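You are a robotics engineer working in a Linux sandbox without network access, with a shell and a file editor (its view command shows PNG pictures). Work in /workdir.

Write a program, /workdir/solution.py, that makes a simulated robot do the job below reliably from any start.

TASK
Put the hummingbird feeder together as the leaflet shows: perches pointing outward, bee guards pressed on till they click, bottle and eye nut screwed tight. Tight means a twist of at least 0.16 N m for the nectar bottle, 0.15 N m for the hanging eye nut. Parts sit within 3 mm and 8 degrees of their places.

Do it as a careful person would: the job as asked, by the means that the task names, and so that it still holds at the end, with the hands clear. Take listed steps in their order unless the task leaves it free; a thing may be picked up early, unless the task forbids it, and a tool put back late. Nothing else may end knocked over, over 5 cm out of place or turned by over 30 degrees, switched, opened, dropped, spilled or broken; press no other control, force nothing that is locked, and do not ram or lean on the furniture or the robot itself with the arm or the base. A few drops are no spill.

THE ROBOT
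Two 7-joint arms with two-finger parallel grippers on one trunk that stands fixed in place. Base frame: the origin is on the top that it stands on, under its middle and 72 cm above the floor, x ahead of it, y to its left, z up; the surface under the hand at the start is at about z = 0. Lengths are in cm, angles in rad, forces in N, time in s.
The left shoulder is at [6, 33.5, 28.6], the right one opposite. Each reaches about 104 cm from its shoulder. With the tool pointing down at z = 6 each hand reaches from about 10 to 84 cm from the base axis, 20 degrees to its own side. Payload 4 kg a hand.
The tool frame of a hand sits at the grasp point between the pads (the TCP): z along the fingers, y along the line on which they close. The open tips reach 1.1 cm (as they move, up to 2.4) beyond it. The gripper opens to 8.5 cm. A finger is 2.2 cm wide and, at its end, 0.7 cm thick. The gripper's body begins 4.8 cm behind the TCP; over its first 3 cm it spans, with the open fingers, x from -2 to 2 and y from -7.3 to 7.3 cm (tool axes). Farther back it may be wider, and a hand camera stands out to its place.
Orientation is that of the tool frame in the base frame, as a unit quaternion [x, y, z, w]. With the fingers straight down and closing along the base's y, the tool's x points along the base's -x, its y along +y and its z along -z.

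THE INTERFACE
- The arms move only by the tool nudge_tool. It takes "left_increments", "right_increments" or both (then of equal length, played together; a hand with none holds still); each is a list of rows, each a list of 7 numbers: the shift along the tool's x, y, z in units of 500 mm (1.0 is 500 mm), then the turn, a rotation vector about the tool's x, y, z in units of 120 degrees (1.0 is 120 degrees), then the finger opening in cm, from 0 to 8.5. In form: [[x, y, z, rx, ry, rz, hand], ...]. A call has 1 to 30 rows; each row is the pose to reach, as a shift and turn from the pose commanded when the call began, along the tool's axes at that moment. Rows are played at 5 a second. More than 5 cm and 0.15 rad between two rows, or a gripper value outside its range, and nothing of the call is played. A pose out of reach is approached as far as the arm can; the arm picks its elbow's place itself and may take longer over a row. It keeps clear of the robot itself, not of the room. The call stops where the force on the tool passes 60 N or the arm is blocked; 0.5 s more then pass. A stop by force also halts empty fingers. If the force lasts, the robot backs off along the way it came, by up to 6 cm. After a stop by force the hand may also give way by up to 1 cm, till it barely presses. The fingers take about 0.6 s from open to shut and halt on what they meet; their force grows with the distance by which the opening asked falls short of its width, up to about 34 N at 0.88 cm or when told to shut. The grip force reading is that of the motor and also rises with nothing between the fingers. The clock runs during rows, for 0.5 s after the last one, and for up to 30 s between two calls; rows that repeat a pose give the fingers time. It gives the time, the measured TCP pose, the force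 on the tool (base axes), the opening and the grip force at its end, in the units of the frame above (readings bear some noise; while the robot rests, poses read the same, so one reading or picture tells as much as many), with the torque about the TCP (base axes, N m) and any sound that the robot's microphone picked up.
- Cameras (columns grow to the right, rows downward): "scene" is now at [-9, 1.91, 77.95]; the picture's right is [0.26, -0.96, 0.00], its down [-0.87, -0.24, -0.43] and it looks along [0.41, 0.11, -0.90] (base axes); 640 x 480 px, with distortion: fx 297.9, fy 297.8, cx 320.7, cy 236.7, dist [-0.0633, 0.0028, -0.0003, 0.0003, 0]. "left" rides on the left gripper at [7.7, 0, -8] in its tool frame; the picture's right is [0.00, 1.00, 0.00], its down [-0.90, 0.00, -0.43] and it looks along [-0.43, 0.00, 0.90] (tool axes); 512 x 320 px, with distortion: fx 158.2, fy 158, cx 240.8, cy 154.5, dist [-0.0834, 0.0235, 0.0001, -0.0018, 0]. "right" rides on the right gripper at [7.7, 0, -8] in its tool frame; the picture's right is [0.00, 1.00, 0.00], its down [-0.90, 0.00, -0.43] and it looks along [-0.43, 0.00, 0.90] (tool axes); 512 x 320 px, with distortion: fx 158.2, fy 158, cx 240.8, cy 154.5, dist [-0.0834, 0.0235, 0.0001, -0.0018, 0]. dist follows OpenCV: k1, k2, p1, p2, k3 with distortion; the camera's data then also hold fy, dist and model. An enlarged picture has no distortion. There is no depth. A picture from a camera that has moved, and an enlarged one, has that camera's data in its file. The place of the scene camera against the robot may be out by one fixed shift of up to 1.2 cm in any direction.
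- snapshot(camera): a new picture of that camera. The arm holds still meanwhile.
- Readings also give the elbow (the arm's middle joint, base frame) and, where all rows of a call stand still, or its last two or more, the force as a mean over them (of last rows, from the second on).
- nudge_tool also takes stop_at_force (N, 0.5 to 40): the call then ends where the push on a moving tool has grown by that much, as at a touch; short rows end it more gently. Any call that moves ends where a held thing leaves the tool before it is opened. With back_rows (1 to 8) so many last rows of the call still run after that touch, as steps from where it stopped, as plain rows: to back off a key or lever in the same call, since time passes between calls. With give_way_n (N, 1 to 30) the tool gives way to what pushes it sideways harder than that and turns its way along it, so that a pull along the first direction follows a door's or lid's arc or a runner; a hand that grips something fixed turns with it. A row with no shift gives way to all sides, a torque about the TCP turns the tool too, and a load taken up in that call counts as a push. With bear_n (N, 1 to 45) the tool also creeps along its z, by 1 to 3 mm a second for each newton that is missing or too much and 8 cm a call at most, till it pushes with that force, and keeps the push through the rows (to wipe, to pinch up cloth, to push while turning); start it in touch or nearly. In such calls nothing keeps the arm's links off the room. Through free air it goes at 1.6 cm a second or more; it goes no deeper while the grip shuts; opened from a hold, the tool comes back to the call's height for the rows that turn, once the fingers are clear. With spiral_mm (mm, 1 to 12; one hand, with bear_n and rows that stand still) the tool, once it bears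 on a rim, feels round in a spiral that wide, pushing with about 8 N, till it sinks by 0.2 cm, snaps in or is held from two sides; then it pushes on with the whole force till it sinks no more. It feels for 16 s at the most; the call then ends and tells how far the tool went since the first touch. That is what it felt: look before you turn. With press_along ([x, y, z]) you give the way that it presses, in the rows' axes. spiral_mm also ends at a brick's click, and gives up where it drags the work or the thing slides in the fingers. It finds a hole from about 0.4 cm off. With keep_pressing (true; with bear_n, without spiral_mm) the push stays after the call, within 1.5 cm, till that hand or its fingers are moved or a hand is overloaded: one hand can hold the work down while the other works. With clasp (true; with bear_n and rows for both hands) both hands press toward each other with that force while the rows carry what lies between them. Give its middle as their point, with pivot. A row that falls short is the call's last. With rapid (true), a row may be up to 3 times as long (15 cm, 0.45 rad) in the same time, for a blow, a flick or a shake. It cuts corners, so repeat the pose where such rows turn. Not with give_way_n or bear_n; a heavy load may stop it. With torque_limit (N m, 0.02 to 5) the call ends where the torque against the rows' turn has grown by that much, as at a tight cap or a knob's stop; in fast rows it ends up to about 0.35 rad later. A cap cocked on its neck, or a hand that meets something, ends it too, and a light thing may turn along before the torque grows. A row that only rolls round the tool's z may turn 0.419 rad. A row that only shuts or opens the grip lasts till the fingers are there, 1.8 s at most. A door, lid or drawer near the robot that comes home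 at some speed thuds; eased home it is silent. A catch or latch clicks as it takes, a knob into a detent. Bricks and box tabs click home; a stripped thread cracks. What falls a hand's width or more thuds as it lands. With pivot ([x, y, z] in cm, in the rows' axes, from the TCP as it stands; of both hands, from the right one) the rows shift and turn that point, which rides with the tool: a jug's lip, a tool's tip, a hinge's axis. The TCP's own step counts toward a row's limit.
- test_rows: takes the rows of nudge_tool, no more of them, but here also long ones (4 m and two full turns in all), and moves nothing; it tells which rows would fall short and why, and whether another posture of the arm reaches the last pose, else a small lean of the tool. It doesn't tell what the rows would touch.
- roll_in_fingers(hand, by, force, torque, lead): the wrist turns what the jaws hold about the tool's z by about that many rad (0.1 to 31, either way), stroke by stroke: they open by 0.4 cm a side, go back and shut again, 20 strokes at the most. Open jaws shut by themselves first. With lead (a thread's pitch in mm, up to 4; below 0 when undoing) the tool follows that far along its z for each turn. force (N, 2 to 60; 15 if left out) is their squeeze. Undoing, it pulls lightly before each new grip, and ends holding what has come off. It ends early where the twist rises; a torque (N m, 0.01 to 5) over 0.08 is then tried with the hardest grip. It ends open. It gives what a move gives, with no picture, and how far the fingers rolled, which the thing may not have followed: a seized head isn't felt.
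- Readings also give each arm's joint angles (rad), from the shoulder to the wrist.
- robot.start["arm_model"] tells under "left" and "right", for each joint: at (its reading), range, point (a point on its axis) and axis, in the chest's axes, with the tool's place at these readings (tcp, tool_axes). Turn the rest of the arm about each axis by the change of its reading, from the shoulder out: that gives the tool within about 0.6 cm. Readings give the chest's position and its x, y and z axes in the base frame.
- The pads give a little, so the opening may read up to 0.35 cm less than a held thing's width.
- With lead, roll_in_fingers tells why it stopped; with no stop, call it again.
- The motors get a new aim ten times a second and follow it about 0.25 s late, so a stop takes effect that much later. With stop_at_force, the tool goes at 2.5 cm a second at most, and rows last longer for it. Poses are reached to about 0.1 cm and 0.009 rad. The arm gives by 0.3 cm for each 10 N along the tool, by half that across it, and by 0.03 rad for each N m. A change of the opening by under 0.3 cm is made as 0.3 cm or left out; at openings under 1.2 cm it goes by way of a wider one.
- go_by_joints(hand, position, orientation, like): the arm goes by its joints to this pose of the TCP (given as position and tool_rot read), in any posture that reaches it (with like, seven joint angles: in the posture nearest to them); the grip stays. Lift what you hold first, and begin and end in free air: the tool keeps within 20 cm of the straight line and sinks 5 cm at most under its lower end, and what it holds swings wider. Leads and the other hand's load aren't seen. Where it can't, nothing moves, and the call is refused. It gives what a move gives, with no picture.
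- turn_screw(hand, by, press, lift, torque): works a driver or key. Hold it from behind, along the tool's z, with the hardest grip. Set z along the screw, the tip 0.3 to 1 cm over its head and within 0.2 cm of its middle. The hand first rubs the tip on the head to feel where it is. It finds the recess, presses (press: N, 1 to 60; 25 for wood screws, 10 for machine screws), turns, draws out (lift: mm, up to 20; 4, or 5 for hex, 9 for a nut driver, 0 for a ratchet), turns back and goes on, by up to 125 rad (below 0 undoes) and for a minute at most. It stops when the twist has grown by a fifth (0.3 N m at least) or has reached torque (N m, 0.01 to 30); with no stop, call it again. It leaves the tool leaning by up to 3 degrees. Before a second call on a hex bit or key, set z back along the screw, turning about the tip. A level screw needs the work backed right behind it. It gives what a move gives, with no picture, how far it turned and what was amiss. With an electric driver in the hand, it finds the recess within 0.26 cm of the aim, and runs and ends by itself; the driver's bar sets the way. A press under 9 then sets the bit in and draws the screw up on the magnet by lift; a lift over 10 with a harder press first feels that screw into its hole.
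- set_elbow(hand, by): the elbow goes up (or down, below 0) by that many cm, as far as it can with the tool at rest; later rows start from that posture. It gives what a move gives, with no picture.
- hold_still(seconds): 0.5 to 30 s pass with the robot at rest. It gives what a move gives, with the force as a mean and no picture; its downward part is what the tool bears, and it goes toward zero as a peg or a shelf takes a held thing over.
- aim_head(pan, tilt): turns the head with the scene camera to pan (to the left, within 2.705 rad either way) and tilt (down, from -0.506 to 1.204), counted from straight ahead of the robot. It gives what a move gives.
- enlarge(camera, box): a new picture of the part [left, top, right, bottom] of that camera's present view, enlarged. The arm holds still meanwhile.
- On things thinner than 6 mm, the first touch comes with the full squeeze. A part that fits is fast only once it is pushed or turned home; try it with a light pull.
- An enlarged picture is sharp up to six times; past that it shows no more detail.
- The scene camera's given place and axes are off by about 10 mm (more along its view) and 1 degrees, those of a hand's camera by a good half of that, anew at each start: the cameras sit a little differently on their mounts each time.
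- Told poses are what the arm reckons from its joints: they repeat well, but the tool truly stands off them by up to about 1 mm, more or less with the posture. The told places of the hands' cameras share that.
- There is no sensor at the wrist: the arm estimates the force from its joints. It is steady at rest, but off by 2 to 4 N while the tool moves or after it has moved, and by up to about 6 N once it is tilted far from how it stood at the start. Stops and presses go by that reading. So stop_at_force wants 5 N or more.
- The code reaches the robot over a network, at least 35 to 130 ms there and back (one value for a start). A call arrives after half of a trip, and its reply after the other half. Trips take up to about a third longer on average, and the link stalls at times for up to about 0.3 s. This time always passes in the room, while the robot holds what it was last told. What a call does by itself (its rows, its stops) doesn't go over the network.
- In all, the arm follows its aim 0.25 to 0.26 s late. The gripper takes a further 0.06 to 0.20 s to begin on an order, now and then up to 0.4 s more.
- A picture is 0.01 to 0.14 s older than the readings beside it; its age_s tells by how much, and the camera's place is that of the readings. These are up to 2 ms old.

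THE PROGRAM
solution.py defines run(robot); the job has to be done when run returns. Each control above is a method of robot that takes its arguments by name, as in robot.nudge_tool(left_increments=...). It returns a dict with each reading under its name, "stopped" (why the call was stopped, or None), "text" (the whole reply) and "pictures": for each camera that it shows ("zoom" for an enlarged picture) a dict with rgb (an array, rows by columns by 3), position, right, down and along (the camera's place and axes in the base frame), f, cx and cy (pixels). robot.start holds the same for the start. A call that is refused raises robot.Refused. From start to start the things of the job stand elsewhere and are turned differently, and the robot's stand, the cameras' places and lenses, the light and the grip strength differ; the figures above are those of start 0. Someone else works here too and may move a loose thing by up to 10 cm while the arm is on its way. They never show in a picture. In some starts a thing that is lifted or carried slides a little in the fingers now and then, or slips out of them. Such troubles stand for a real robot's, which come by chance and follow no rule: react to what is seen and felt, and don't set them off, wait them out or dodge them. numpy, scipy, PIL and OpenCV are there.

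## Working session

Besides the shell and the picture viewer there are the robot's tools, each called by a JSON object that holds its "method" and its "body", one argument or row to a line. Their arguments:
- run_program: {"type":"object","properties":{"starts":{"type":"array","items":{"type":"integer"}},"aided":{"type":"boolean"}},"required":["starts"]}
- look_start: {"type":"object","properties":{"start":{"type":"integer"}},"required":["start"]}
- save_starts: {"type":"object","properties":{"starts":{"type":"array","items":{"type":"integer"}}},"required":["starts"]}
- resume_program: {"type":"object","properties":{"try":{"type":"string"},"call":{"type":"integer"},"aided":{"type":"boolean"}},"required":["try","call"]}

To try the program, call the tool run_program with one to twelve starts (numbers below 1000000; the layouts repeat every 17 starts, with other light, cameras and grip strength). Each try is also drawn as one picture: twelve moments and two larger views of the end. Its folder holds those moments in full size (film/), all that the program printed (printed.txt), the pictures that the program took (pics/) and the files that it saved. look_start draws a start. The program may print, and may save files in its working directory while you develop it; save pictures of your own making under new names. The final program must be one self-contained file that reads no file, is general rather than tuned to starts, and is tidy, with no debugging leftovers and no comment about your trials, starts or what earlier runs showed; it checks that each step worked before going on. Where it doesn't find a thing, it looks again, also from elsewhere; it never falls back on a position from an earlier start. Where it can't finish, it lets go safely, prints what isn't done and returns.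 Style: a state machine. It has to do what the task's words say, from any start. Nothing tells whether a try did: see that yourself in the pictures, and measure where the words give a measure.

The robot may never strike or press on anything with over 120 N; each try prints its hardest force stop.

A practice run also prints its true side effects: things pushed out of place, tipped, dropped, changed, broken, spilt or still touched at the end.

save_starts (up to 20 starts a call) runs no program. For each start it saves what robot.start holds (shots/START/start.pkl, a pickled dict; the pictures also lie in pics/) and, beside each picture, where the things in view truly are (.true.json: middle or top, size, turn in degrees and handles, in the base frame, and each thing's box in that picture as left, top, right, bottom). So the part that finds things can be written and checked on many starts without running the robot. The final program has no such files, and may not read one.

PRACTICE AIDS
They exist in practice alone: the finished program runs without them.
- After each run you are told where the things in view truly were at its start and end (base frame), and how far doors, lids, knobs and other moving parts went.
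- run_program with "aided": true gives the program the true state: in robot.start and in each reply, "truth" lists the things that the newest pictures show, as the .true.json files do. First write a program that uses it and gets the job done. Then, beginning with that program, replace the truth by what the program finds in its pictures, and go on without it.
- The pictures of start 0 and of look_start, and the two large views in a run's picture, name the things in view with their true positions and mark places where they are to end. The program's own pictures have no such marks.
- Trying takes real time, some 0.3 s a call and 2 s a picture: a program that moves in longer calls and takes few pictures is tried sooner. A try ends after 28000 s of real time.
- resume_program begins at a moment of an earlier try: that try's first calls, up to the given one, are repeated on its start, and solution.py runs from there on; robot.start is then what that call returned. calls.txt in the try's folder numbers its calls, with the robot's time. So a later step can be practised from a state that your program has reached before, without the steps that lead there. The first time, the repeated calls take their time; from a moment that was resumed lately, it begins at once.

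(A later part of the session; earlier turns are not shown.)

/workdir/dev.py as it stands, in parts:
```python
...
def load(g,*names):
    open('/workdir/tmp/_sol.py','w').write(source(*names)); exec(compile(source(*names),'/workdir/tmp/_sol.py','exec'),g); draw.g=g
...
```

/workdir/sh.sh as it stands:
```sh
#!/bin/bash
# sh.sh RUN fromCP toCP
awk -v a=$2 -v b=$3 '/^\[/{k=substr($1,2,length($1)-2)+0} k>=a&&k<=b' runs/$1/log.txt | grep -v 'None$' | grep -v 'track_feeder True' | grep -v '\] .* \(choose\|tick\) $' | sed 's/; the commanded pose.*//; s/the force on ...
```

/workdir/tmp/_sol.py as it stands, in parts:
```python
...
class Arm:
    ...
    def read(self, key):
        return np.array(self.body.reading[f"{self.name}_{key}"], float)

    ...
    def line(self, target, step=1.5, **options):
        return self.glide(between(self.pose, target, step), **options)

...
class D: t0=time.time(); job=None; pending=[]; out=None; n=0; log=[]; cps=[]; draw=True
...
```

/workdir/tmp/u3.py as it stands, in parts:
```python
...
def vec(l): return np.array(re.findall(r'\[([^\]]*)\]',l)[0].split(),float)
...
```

```bash
cd /workdir; cat >> tmp/u3.py <<'E'
print('----')
out=[]
for o in rows:
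    L=open(f"runs/{o['run']}/log.txt").read().split('\n')
    i=[k for k,l in enumerate(L) if l.strip().startswith(f"{o['n']} measure_load")][0]
    k=i; d=np.zeros(6); tr=None
    while not L[k].rstrip().endswith('pick'):
        if 'measure_load' in L[k]: d+=vec(L[k])
        if ' track True' in L[k]: tr=float(L[k].split(' z ')[1].split()[0])
        k-=1
    if abs(o['lean'])<6 and '65' not in o['run'] and np.abs(d[:3]).max()<0.5: out.append([o['sp'] is not None,*d,tr,o['s'],float(L[i].split(' y ')[1]),float(L[i].split(' w ')[1].split()[0])])
out=np.array(out,float)
for c in (0,1): print(c,(out[:,0]==c).sum(),out[out[:,0]==c,1:].mean(0),out[out[:,0]==c,1:].std(0))
for col,name in ((1,'dx'),(2,'dy'),(3,'dz'),(7,'z'),(9,'y')):
    o=out[np.argsort(out[:,col])]; print(name,[(round(b[:,col].mean(),2),round(b[:,0].mean(),2)) for b in np.array_split(o,5)])
E
python tmp/u3.py flower | sed -n '/----/,$p' | sed 's/np.float64//g'; python tmp/u3.py 'bee guard' | sed -n '/----/,$p'| sed 's/np.float64//g'; grep -n '^HELD\|^SNUG\|^FLAT\|^FREE\|^LOOSE\|^SLIDING' src/*.py; sed -n '/^def fit/,/^def /p' src/e_vision.py; grep -n -A12 'def basin_meshes' src/c_parts.py
```

```text
----
0 56 [ 0.    0.03  0.   -0.   -0.16  0.72  0.07  0.74  0.05  3.3 ] [0.11 0.14 0.04 0.38 1.16 5.87 0.33 0.04 0.12 0.05]
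1 45 [-0.09 -0.01  0.02  0.04 -0.09  0.33  0.02  0.72 -0.03  3.32] [0.16 0.14 0.03 0.32 0.33 0.54 0.02 0.04 0.1  0.01]
dx [((-0.25), (0.81)), ((-0.11), (0.45)), ((-0.03), (0.35)), ((0.04), (0.25)), ((0.16), (0.35))]
dy [((-0.18), (0.52)), ((-0.08), (0.35)), ((0.01), (0.65)), ((0.1), (0.3)), ((0.22), (0.4))]
dz [((-0.04), (0.24)), ((-0.0), (0.6)), ((0.01), (0.25)), ((0.03), (0.5)), ((0.06), (0.65))]
z [((-0.0), (0.43)), ((0.02), (0.55)), ((0.02), (0.4)), ((0.04), (0.55)), ((0.18), (0.3))]
y [((-0.14), (0.67)), ((-0.05), (0.55)), ((0.01), (0.4)), ((0.07), (0.35)), ((0.19), (0.25))]
----
0 65 [-0.09  0.05  0.   -0.02 -2.55  0.23  0.02  0.78  0.05  1.68] [0.11 0.1  0.07 0.65 0.9  2.76 0.02 0.04 0.08 0.01]
1 20 [-0.09  0.07 -0.01 -0.08 -2.62 -0.01  0.01  0.77  0.06  1.67] [0.15 0.1  0.05 0.88 0.8  0.32 0.02 0.02 0.1  0.01]
dx [((-0.24), (0.47)), ((-0.18), (0.06)), ((-0.1), (0.12)), ((-0.01), (0.29)), ((0.09), (0.24))]
dy [((-0.09), (0.24)), ((0.01), (0.06)), ((0.08), (0.24)), ((0.12), (0.35)), ((0.18), (0.29))]
dz [((-0.08), (0.35)), ((-0.04), (0.18)), ((-0.01), (0.24)), ((0.03), (0.24)), ((0.1), (0.18))]
z [((-0.01), (0.35)), ((0.01), (0.41)), ((0.02), (0.12)), ((0.03), (0.18)), ((0.05), (0.12))]
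y [((-0.08), (0.29)), ((0.01), (0.0)), ((0.07), (0.35)), ((0.1), (0.18)), ((0.15), (0.35))]
src/e_vision.py:5:FREE = (3.0, 3.0, 3.0, 1.0, 1.0, 1.0)
src/e_vision.py:6:LOOSE = (1.0, 1.0, 0.3, 0.3, 0.3, 1.0)
src/e_vision.py:7:SNUG = (0.3, 0.3, 0.04, 0.03, 0.03, 0.2)
src/e_vision.py:8:HELD = (0.06, 0.2, 0.08, 0.03, 0.1, 0.03)
src/e_vision.py:9:FLAT = (1.0, 1.0, 0.02, 0.002, 0.002, 1.0)
src/e_vision.py:10:SLIDING = (0.2, 0.2, 0.02, 0.001, 0.001, 0.003)
def fit(things, views, reaches=(5, 3, 1.5, 1.2), others=(), eyes=(), riders=()):
    """Fits the things' poses, and the given cameras' corrections, to the edges in the views.

    Riders move as one with the first thing; others only hide edges.
    """
    slots = {id(item): slice(6 * k, 6 * k + 6) for k, item in enumerate([*things, *eyes])}
    for reach in reaches:
        outlines = [Outline(view, thing, [other for other in (*others, *things, *riders) if other is not thing])
                    for view in views for thing in (*things, *riders)]
        outlines = [outline for outline in outlines if outline.weight.sum() > 5]
        for step in range(4):
            square, pull = np.zeros((6 * len(slots),) * 2), np.zeros(6 * len(slots))
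            for item in (*things, *eyes):
                if item in eyes:
                    error = np.r_[item.fix[:3, 3], rotvec(item.fix[:3, :3])]
                else:
                    error = np.r_[item.middle - carry(item.belief, item.solid.middle),
                                  rotvec(item.pose[:3, :3] @ item.belief[:3, :3].T)]
                square[slots[id(item)], slots[id(item)]] = item.firmness
                pull[slots[id(item)]] = -item.firmness @ error
            for outline in outlines:
                view, thing = outline.view, things[0] if outline.thing in riders else outline.thing
                if step % 2 == 0:
                    outline.seek(reach)
                local, pixels, normals = outline.locate()
                miss = np.sum((outline.marks - pixels) * normals, axis=1)
                weight = outline.weight * outline.trust / (1 + (miss / (0.7 * reach)) ** 2) ** 2
                weight *= min(1.0, 80 / outline.weight.sum()) / 0.6 ** 2
                slope = np.column_stack([normals, -np.sum(normals * local[:, :2], axis=1) / local[:, 2]])
                slope *= view.focal / local[:, 2:]
                world = slope @ view.pose[:3, :3].T
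                lever = carry(outline.thing.pose, outline.points) - thing.middle
                jac = np.zeros((len(miss), len(pull)))
                jac[:, slots[id(thing)]] = np.hstack([world, cross(lever, world)])
                if view.eye in eyes:
                    jac[:, slots[id(view.eye)]] = -np.hstack([slope, cross(local, slope)])
                square += jac.T @ (jac * weight[:, None])
                pull += jac.T @ (miss * weight)
            change = np.linalg.solve(square, pull).reshape(-1, 2, 3)
            for thing, (move, twist) in zip(things, change):
                displace([thing, *riders] if thing is things[0] else [thing], shift(move) @ turn_about(twist, thing.middle))
            for eye, (move, twist) in zip(eyes, change[len(things):]):
                eye.fix = eye.fix @ shift(move) @ turn(twist)
    for thing in (*things, *riders):
        own = [outline for outline in outlines if outline.thing is thing]
        thing.seen = max((outline.share for outline in own), default=0.0)
        thing.score = min((outline.match() for outline in own if outline.share > 0.4 * thing.seen), default=0.0)


def align_eye(eye, views, poses, solid):
86:def basin_meshes():
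87-    dish = lathe([(0, 0), (7.02, 0), (7.02, 2.0), (6.62, 2.0), (6.62, 0.3), (1.6, 0.3), (1.6, 3.4),
88-                  (1.32, 3.4), (1.32, 1.0), (0, 1.0)], 48)
89-    tube = lathe([(0, 0.25), (0.37, 0.25), (0.37, 3.9), (0.3, 4.08), (0.17, 4.08), (0.17, 4.05), (0, 4.05)], 16)
90-    socket = lathe([(0, 0), (0.72, 0), (0.72, 1.8), (0.44, 1.8), (0.325, 1.65), (0.325, 0.4), (0, 0.4)],
91-                   4, np.sqrt(2))
92-    return [dish] + repeated(5, placed(shift(TUBE_CIRCLE, 0, 0), tube),
93-                             placed(shift(SOCKET_CIRCLE, 0, 0) @ turn(Z * PI / 4), socket))
94-
95-
96-def cover_meshes():
97-    plate = lathe([(1.9, 0), (7.2, 0), (7.2, 0.35), (2.3, 0.35), (2.3, 1.4), (1.9, 1.4), (1.9, 0)], 48)
98-    return [plate] + repeated(5, placed(shift(TUBE_CIRCLE, 0, 0), disc(0.485, 0.34, 0.355, 16)))
```

```bash
cd /workdir; cat > tmp/u4.py <<'E'
import re,glob,pickle,numpy as np,sys
from scipy.spatial.transform import Rotation as Ro
np.set_printoptions(precision=2,suppress=True,linewidth=200)
rows=[o for k in ('flower','bee guard','perch') for o in pickle.load(open(f'tmp/ins_{k}.pkl','rb'))]
cache={}; E=[]
def T(p,q): M=np.eye(4); M[:3,:3]=Ro.from_quat(q).as_matrix(); M[:3,3]=p; return M
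for o in rows:
    if o['run'] not in cache: cache={o['run']:{n:(nm,k,r) for n,nm,k,r in pickle.load(open(f"runs/{o['run']}/log.pkl",'rb'))[0] if not isinstance(r,str)}}
    c=cache[o['run']]; n=o['n']; h=o['hand']
    g=n
    while c[g][0]!='go_by_joints' or c[g][1]['hand']!=h: g-=1
    if n-g>7 or abs(o['lean'])>12: continue
    cmd=T(c[g][1]['position'],c[g][1]['orientation']); es=[]; meas=None; tg=[]
    for m in range(g,n+3):
        nm,k,r=c[m]
        if nm=='nudge_tool':
            row=np.array(k[h+'_increments'][-1]); D=np.eye(4); D[:3,3]=row[:3]*50; D[:3,:3]=Ro.from_rotvec(row[3:6]*2*np.pi/3).as_matrix(); cmd=cmd@D; target=meas@D
        if nm=='enlarge': continue
        meas=T(r[h+'_position'],r[h+'_tool_rot']); es.append(meas[:3,3]-cmd[:3,3])
        if nm=='nudge_tool': tg.append(meas[:3,3]-target[:3,3])
    if len(es)==6 and (o['sp'] is not None or o['rel'] is not None): E.append((np.array(es),np.array(tg),o['sp'] is not None and o['sp']>1))
es=np.array([e[0] for e in E]); tg=np.array([e[1] for e in E]); ca=np.array([e[2] for e in E])
print(len(E),'steps: go,hold,line,hold,line(entry),descent')
print('mean',es.mean(0)); print('std',es.std(0))
for a in range(6): print(a,[round(float(np.corrcoef(es[:,a,:2].ravel(),es[:,b,:2].ravel())[0,1]),2) for b in range(6)])
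print('to target rms',np.sqrt((tg[:,:,:2]**2).sum(-1).mean(0)),'caught',np.sqrt((tg[ca][:,:,:2]**2).sum(-1).mean(0)))
print('descent vs hold(aim)',np.sqrt(((es[:,5]-es[:,3])[:,:2]**2).sum(-1).mean()),'vs entry',np.sqrt(((es[:,5]-es[:,4])[:,:2]**2).sum(-1).mean()),'abs',np.sqrt((es[:,5,:2]**2).sum(-1).mean()))
for e in es[ca][:8]: print(e[:,:2].ravel())
E
python tmp/u4.py
```

```text
297 steps: go,hold,line,hold,line(entry),descent
mean [[ 0.    0.   -0.01]
 [ 0.   -0.    0.  ]
 [-0.   -0.   -0.01]
 [-0.   -0.    0.  ]
 [-0.01  0.   -0.01]
 [ 0.02  0.    0.77]]
std [[0.03 0.03 0.04]
 [0.03 0.03 0.03]
 [0.04 0.03 0.04]
 [0.03 0.03 0.03]
 [0.03 0.03 0.05]
 [0.05 0.04 0.62]]
0 [1.0, 0.76, 0.04, 0.05, 0.08, 0.11]
1 [0.76, 1.0, 0.02, 0.06, 0.04, 0.1]
2 [0.04, 0.02, 1.0, 0.75, 0.1, -0.11]
3 [0.05, 0.06, 0.75, 1.0, 0.12, -0.12]
4 [0.08, 0.04, 0.1, 0.12, 1.0, 0.34]
5 [0.11, 0.1, -0.11, -0.12, 0.34, 1.0]
to target rms [0.06 0.06 0.07] caught [0.06 0.07 0.09]
descent vs hold(aim) 0.08663524043536218 vs entry 0.07322271198964171 abs 0.07157325532665829
[-0.02  0.02 -0.01 -0.   -0.05  0.   -0.02  0.   -0.    0.06  0.03  0.04]
[ 0.01  0.    0.   -0.01  0.03  0.03  0.01  0.01 -0.06 -0.04 -0.03  0.03]
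[ 0.02 -0.02  0.01 -0.03  0.02  0.05  0.    0.03 -0.03  0.01  0.01 -0.08]
[ 0.01 -0.01  0.01 -0.02 -0.01 -0.01  0.01 -0.02 -0.01 -0.02 -0.08 -0.03]
[-0.03  0.03  0.01  0.    0.03  0.01  0.03 -0.01  0.06 -0.03  0.04 -0.04]
[-0.04  0.02 -0.05  0.04  0.05  0.02  0.04 -0.01 -0.01 -0.03 -0.06  0.06]
[-0.    0.01 -0.    0.03 -0.02  0.03 -0.03  0.02  0.03  0.01  0.05  0.01]
[ 0.03  0.03  0.04 -0.   -0.07  0.05 -0.05  0.03  0.02  0.03  0.05 -0.04]
```

```bash
cd /workdir; ./sh.sh 016_start77 13 16 | head -20; python - <<'E'
import cv2,numpy as np,glob
def g(r,n): return cv2.imread(f'/workdir/runs/{r}/v{n:04d}.jpg')
import re
L=open('/workdir/runs/016_start77/log.txt').read()
ims=[]
for r,ns in (('016_start77',(83,90,94,132)),):
    for n in ns:
        im=g(r,n)
        if im is None: print('no',n); continue
        ims.append(cv2.resize(im[40:300,130:390],None,fx=3,fy=3,interpolation=cv2.INTER_CUBIC))
cv2.imwrite('/workdir/tmp/a.png',np.vstack([np.hstack(ims[:2]),np.hstack((ims*2)[2:4])]))
E
```

```text
[13] #79 t=200 cpu=74 make_plan flower [37.34 12.02  0.  ] tilt 0 s 0.85
   transfer left seat 0  3.38 lean 0>0 w 3.6 open 5.4 5.4 to [46.87  2.73  2.37] tilt 0
[14] #79 t=200 cpu=78 pick 
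   83 track True [ 0.02  0.01  0.01 -0.04  0.19  0.01] z 0.01 s 0.89
[15] #87 t=218 cpu=78 carry 
   90 measure_load True [-0.36  0.09  0.03  0.31  0.    1.15] s 0.67 w 3.32 y -0.10
[16] #91 t=221 cpu=79 insert 
   94 measure_load True [-0.   -0.    0.    0.06 -0.09 -0.04] s 0.65 w 3.32 y -0.10
    local [-0.02 -0.05  0.04] 0.85 0.00
   96 nudge_tool stopped in row 13 (left hand): force
   97 nudge_tool  {'the left tool went since the first touch': [-0.03, -0.34, -0.27]}
    spiral [ 0.05 -0.09  1.11] -> [ 0.05 -0.38  0.59]
   103 measure_load True [ -0.16  -0.02  -0.67  -0.39 -43.95   1.72] s 0.77 w 3.32 y -0.11
TROUBLE the flower has moved in the fingers
```

View /workdir/tmp/a.png

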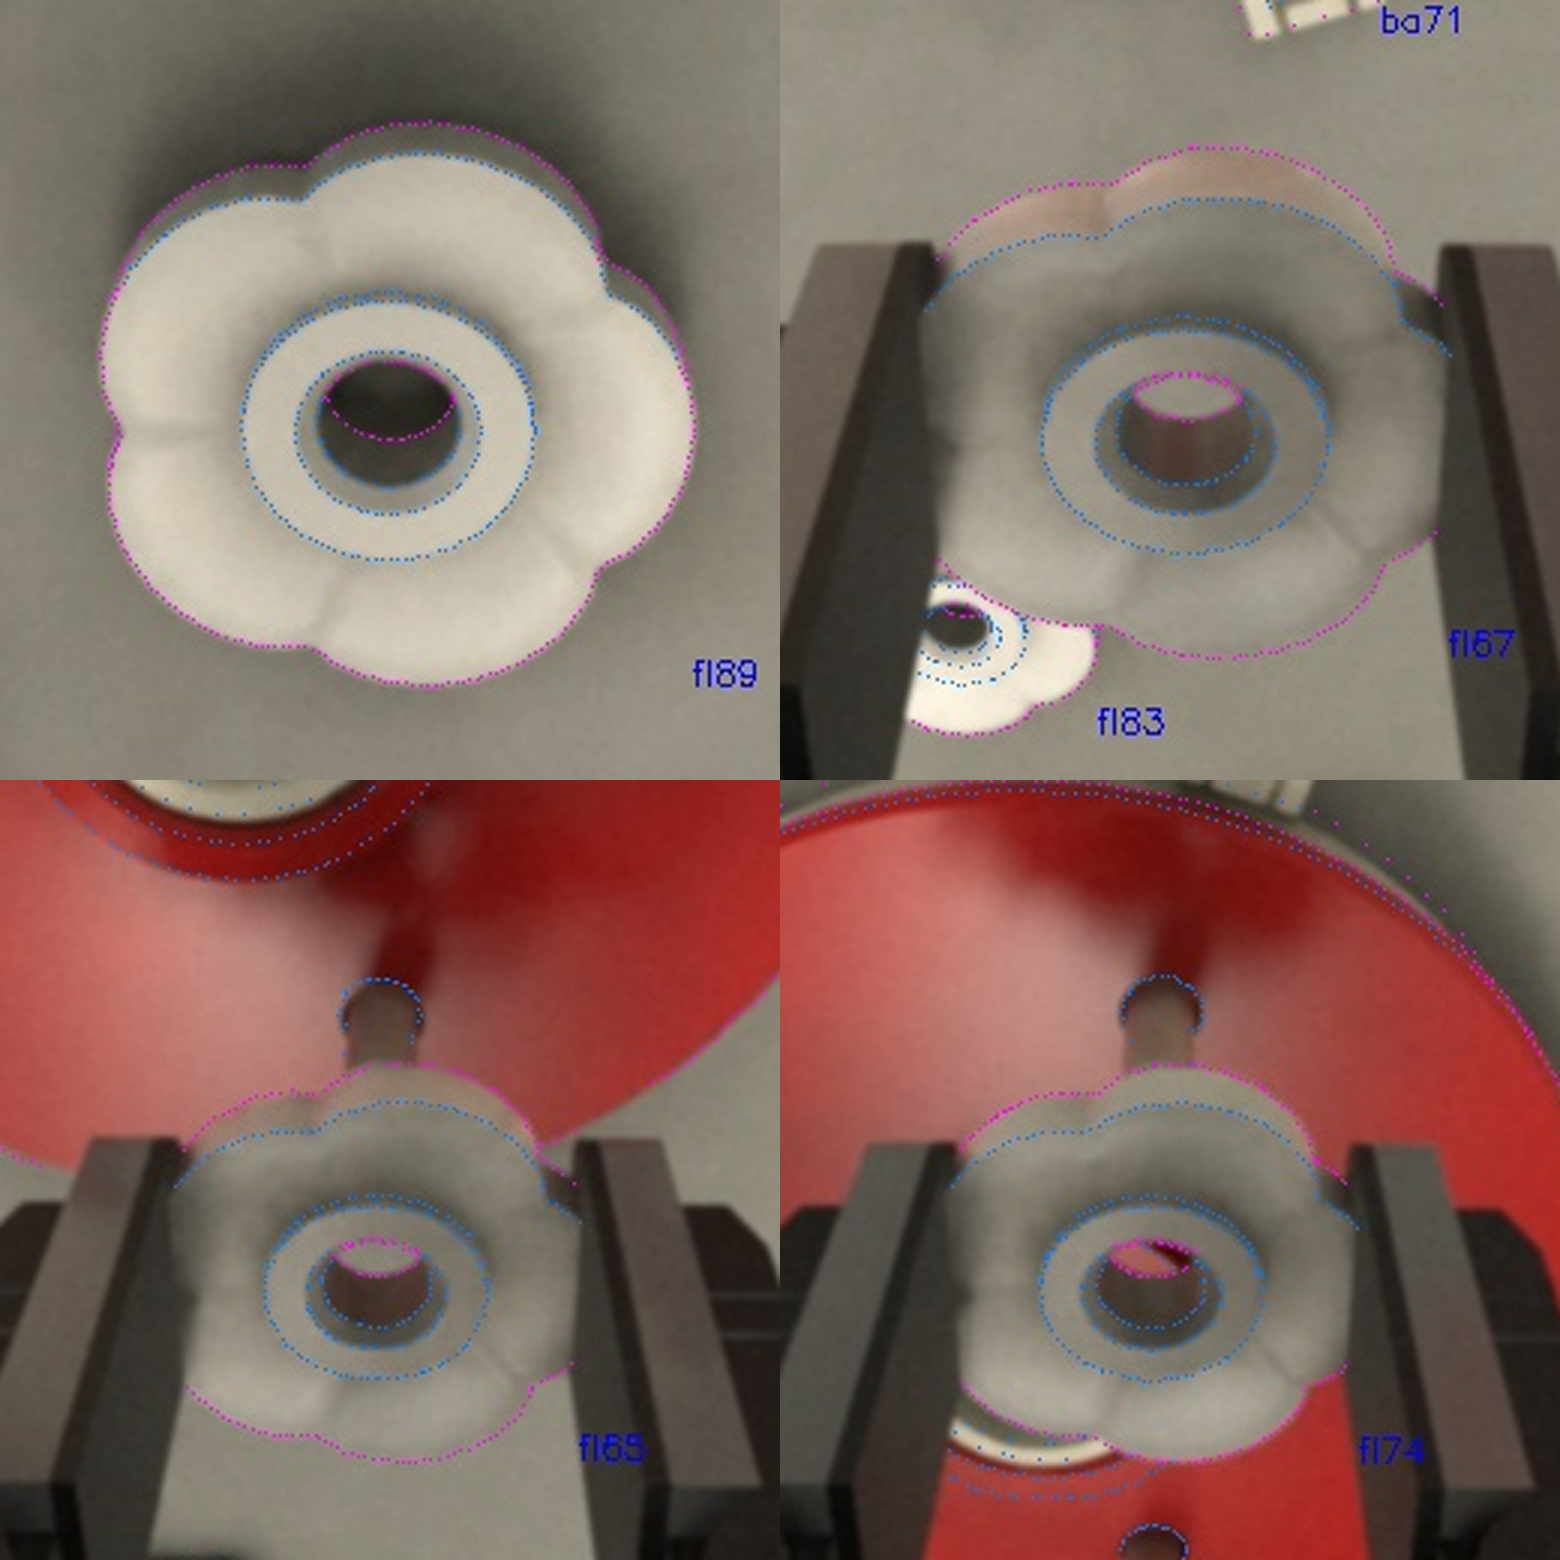

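```bash
cd /workdir; cat > tmp/u5.py <<'E'
import re,glob,pickle,numpy as np,sys,collections
np.set_printoptions(precision=2,suppress=True,linewidth=200)
def vec(l): return np.array(re.findall(r'\[([^\]]*)\]',l)[0].split(),float)
res=collections.defaultdict(list)
for kind in ('flower','bee guard'):
  for o in pickle.load(open(f'tmp/ins_{kind}.pkl','rb')):
    if not o['run'].startswith('016'): continue
    L=open(f"runs/{o['run']}/log.txt").read().split('\n')
    k=[k for k,l in enumerate(L) if l.strip().startswith(f"{o['n']} measure_load")][0]; d=np.zeros(6)
    while not L[k].rstrip().endswith('pick'):
        if 'measure_load' in L[k]: d+=vec(L[k])
        k-=1
    res[o['run'][-2:],o['hand'][0]].append(f"{kind[0]}{d[0]*100:+.0f},{d[1]*100:+.0f}{'*' if o['sp'] else ''}")
for k in sorted(res): print(*k,*res[k])
E
python tmp/u5.py; sed -n '/^class Eye/,/^def hues/p' src/e_vision.py;  sed -n '/^def align_eye/,$p' src/e_vision.py; grep -n -A10 'def expect' src/*.py
```

```text
63 l f+9,-16 f-6,+0* f+8,+23 f+0,+29 f+17,+2 f+0,-6 b-9,+12 b-2,+14* b-6,-1 b-6,-1 b-6,+10
64 r f-1,-7 f+5,-5 f+7,+9 f+0,+25 f+7,+14 b+8,+3 b-7,+4 b-4,-2 b-16,+2 b-1,+4
65 r f-24,-3* f-1,-2* f-14,+3* f-19,-15* f-19,-11* f-6,+5 f-3,+0* f-23,+15* f-5,-5* f-21,+1 f-1,-9 f-16,-7* f-29,+14* f-25,+8* f-11,-13* b-23,+3 b-9,+2 b-9,+7 b-22,-4* b-17,-3
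66 l f+6,-6 f+14,-8 f-9,+7
67 l f-4,+19* b-17,+10 b-18,+10 b-13,+11
67 r f+16,+10 f+21,+20 f+17,+2* f-5,+13 b-3,+11
69 l f-21,+27 f-12,+28 f+2,+25* b-5,+20
69 r f-1,-15 f+5,-8 b-35,+5 b-7,-8 b+20,+0 b+9,+2 b-1,-8
71 l f-15,-2* f-26,-2* f-17,-14* f-23,-2*
71 r f-23,+1* f+150,-17 f-11,+16 b+4,+13 b-22,+23 b-25,+18* b-22,+13* b-28,+16*
72 r f-9,+9 f-16,+4 f-3,-11 f-9,+11* f-20,-9* f-20,-11* b-20,-1 b-22,-9* b-17,-4 b-22,-2
74 l f+3,-6 f+4,-15 b-4,+1
74 r f+14,-9* f+10,-6 f+15,-7 b+7,-3 b+9,-2 b+5,+4 b+10,-2
75 l f-3,+11 f-2,-10 f-8,-4* b+1,+8* b-14,+3
75 r f-11,+7 f-10,+20* b+4,+16 b+5,+19 b+0,+17
76 l f-9,-14* f-2,-11 b-15,-3 b-17,+2 b-27,-2*
76 r f-29,+28* f-25,+26* f+5,+21 b-27,+12* b-24,+12* b-7,+20
77 l f-36,+9* f-35,+4* f-23,-13* f-23,-10* f-34,+8* f-36,+11* f-22,-11*
77 r f+3,+5 f+10,+20* b+1,+14* b-17,+24 b-31,+19 b-19,+14 b-11,+12
class Eye:
    """A camera, with the correction from its told pose to its true one."""

    def __init__(self, offset=0.7, twist=0.012):
        self.fix = np.eye(4)
        self.spread = np.repeat([offset, twist], 3)
        self.firmness = np.diag(1 / self.spread ** 2)


def told_pose(picture):
    axes = np.column_stack([picture[key] for key in ("right", "down", "along")])
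    return frame(Rotation.from_matrix(axes).as_matrix(), picture["position"])


def ramp(value, start, end):
    return np.clip((value - start) / (end - start), 0, 1)


def hues(rgb):
def align_eye(eye, views, poses, solid):
    """Sets a camera's correction so that a solid's poses, found view by view, become one on the table."""
    marks = solid.middle + solid.radius * np.array([X, -X, Y, -Y]) * 0.7
    local = [view.local(carry(pose, marks)) for view, pose in zip(views, poses)]

    def unpack(values):
        return shift(values[:3]) @ turn(values[3:6]), shift(*values[6:8], 0) @ turn(Z * values[8])

    def misses(values):
        fix, pose = unpack(values)
        errors = [carry(view.told @ fix, seen) - carry(pose, marks) for view, seen in zip(views, local)]
        return np.r_[np.ravel(errors) / 0.1, values[:6] / eye.spread]

    guess = np.r_[np.zeros(6), poses[0][:2, 3], heading(poses[0])]
    eye.fix, pose = unpack(least_squares(misses, guess, loss="soft_l1", f_scale=2.0).x)
    return pose


def aim_eye(view, pixels, points):
    """Sets a view's camera correction so that known points appear at their pixels."""
    def misses(values):
        view.eye.fix = shift(values[:3]) @ turn(values[3:])
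        return np.r_[np.ravel(view.project(points) - pixels) / 1.5, values / view.eye.spread]

    misses(least_squares(misses, np.zeros(6), loss="cauchy", f_scale=3.0, x_scale=view.eye.spread).x)
src/e_vision.py:21:    def expect(self, spread, axes=np.eye(3)):
src/e_vision.py-22-        """Ties the next fit to the present pose, with a spread along and about the given axes."""
src/e_vision.py-23-        rot = np.kron(np.eye(2), axes)
src/e_vision.py-24-        self.belief, self.firmness = self.pose, rot @ np.diag(1 / np.square(spread)) @ rot.T
src/e_vision.py-25-        return self
src/e_vision.py-26-
src/e_vision.py-27-    @property
src/e_vision.py-28-    def middle(self):
src/e_vision.py-29-        return carry(self.pose, self.solid.middle)
src/e_vision.py-30-
src/e_vision.py-31-    @property
```

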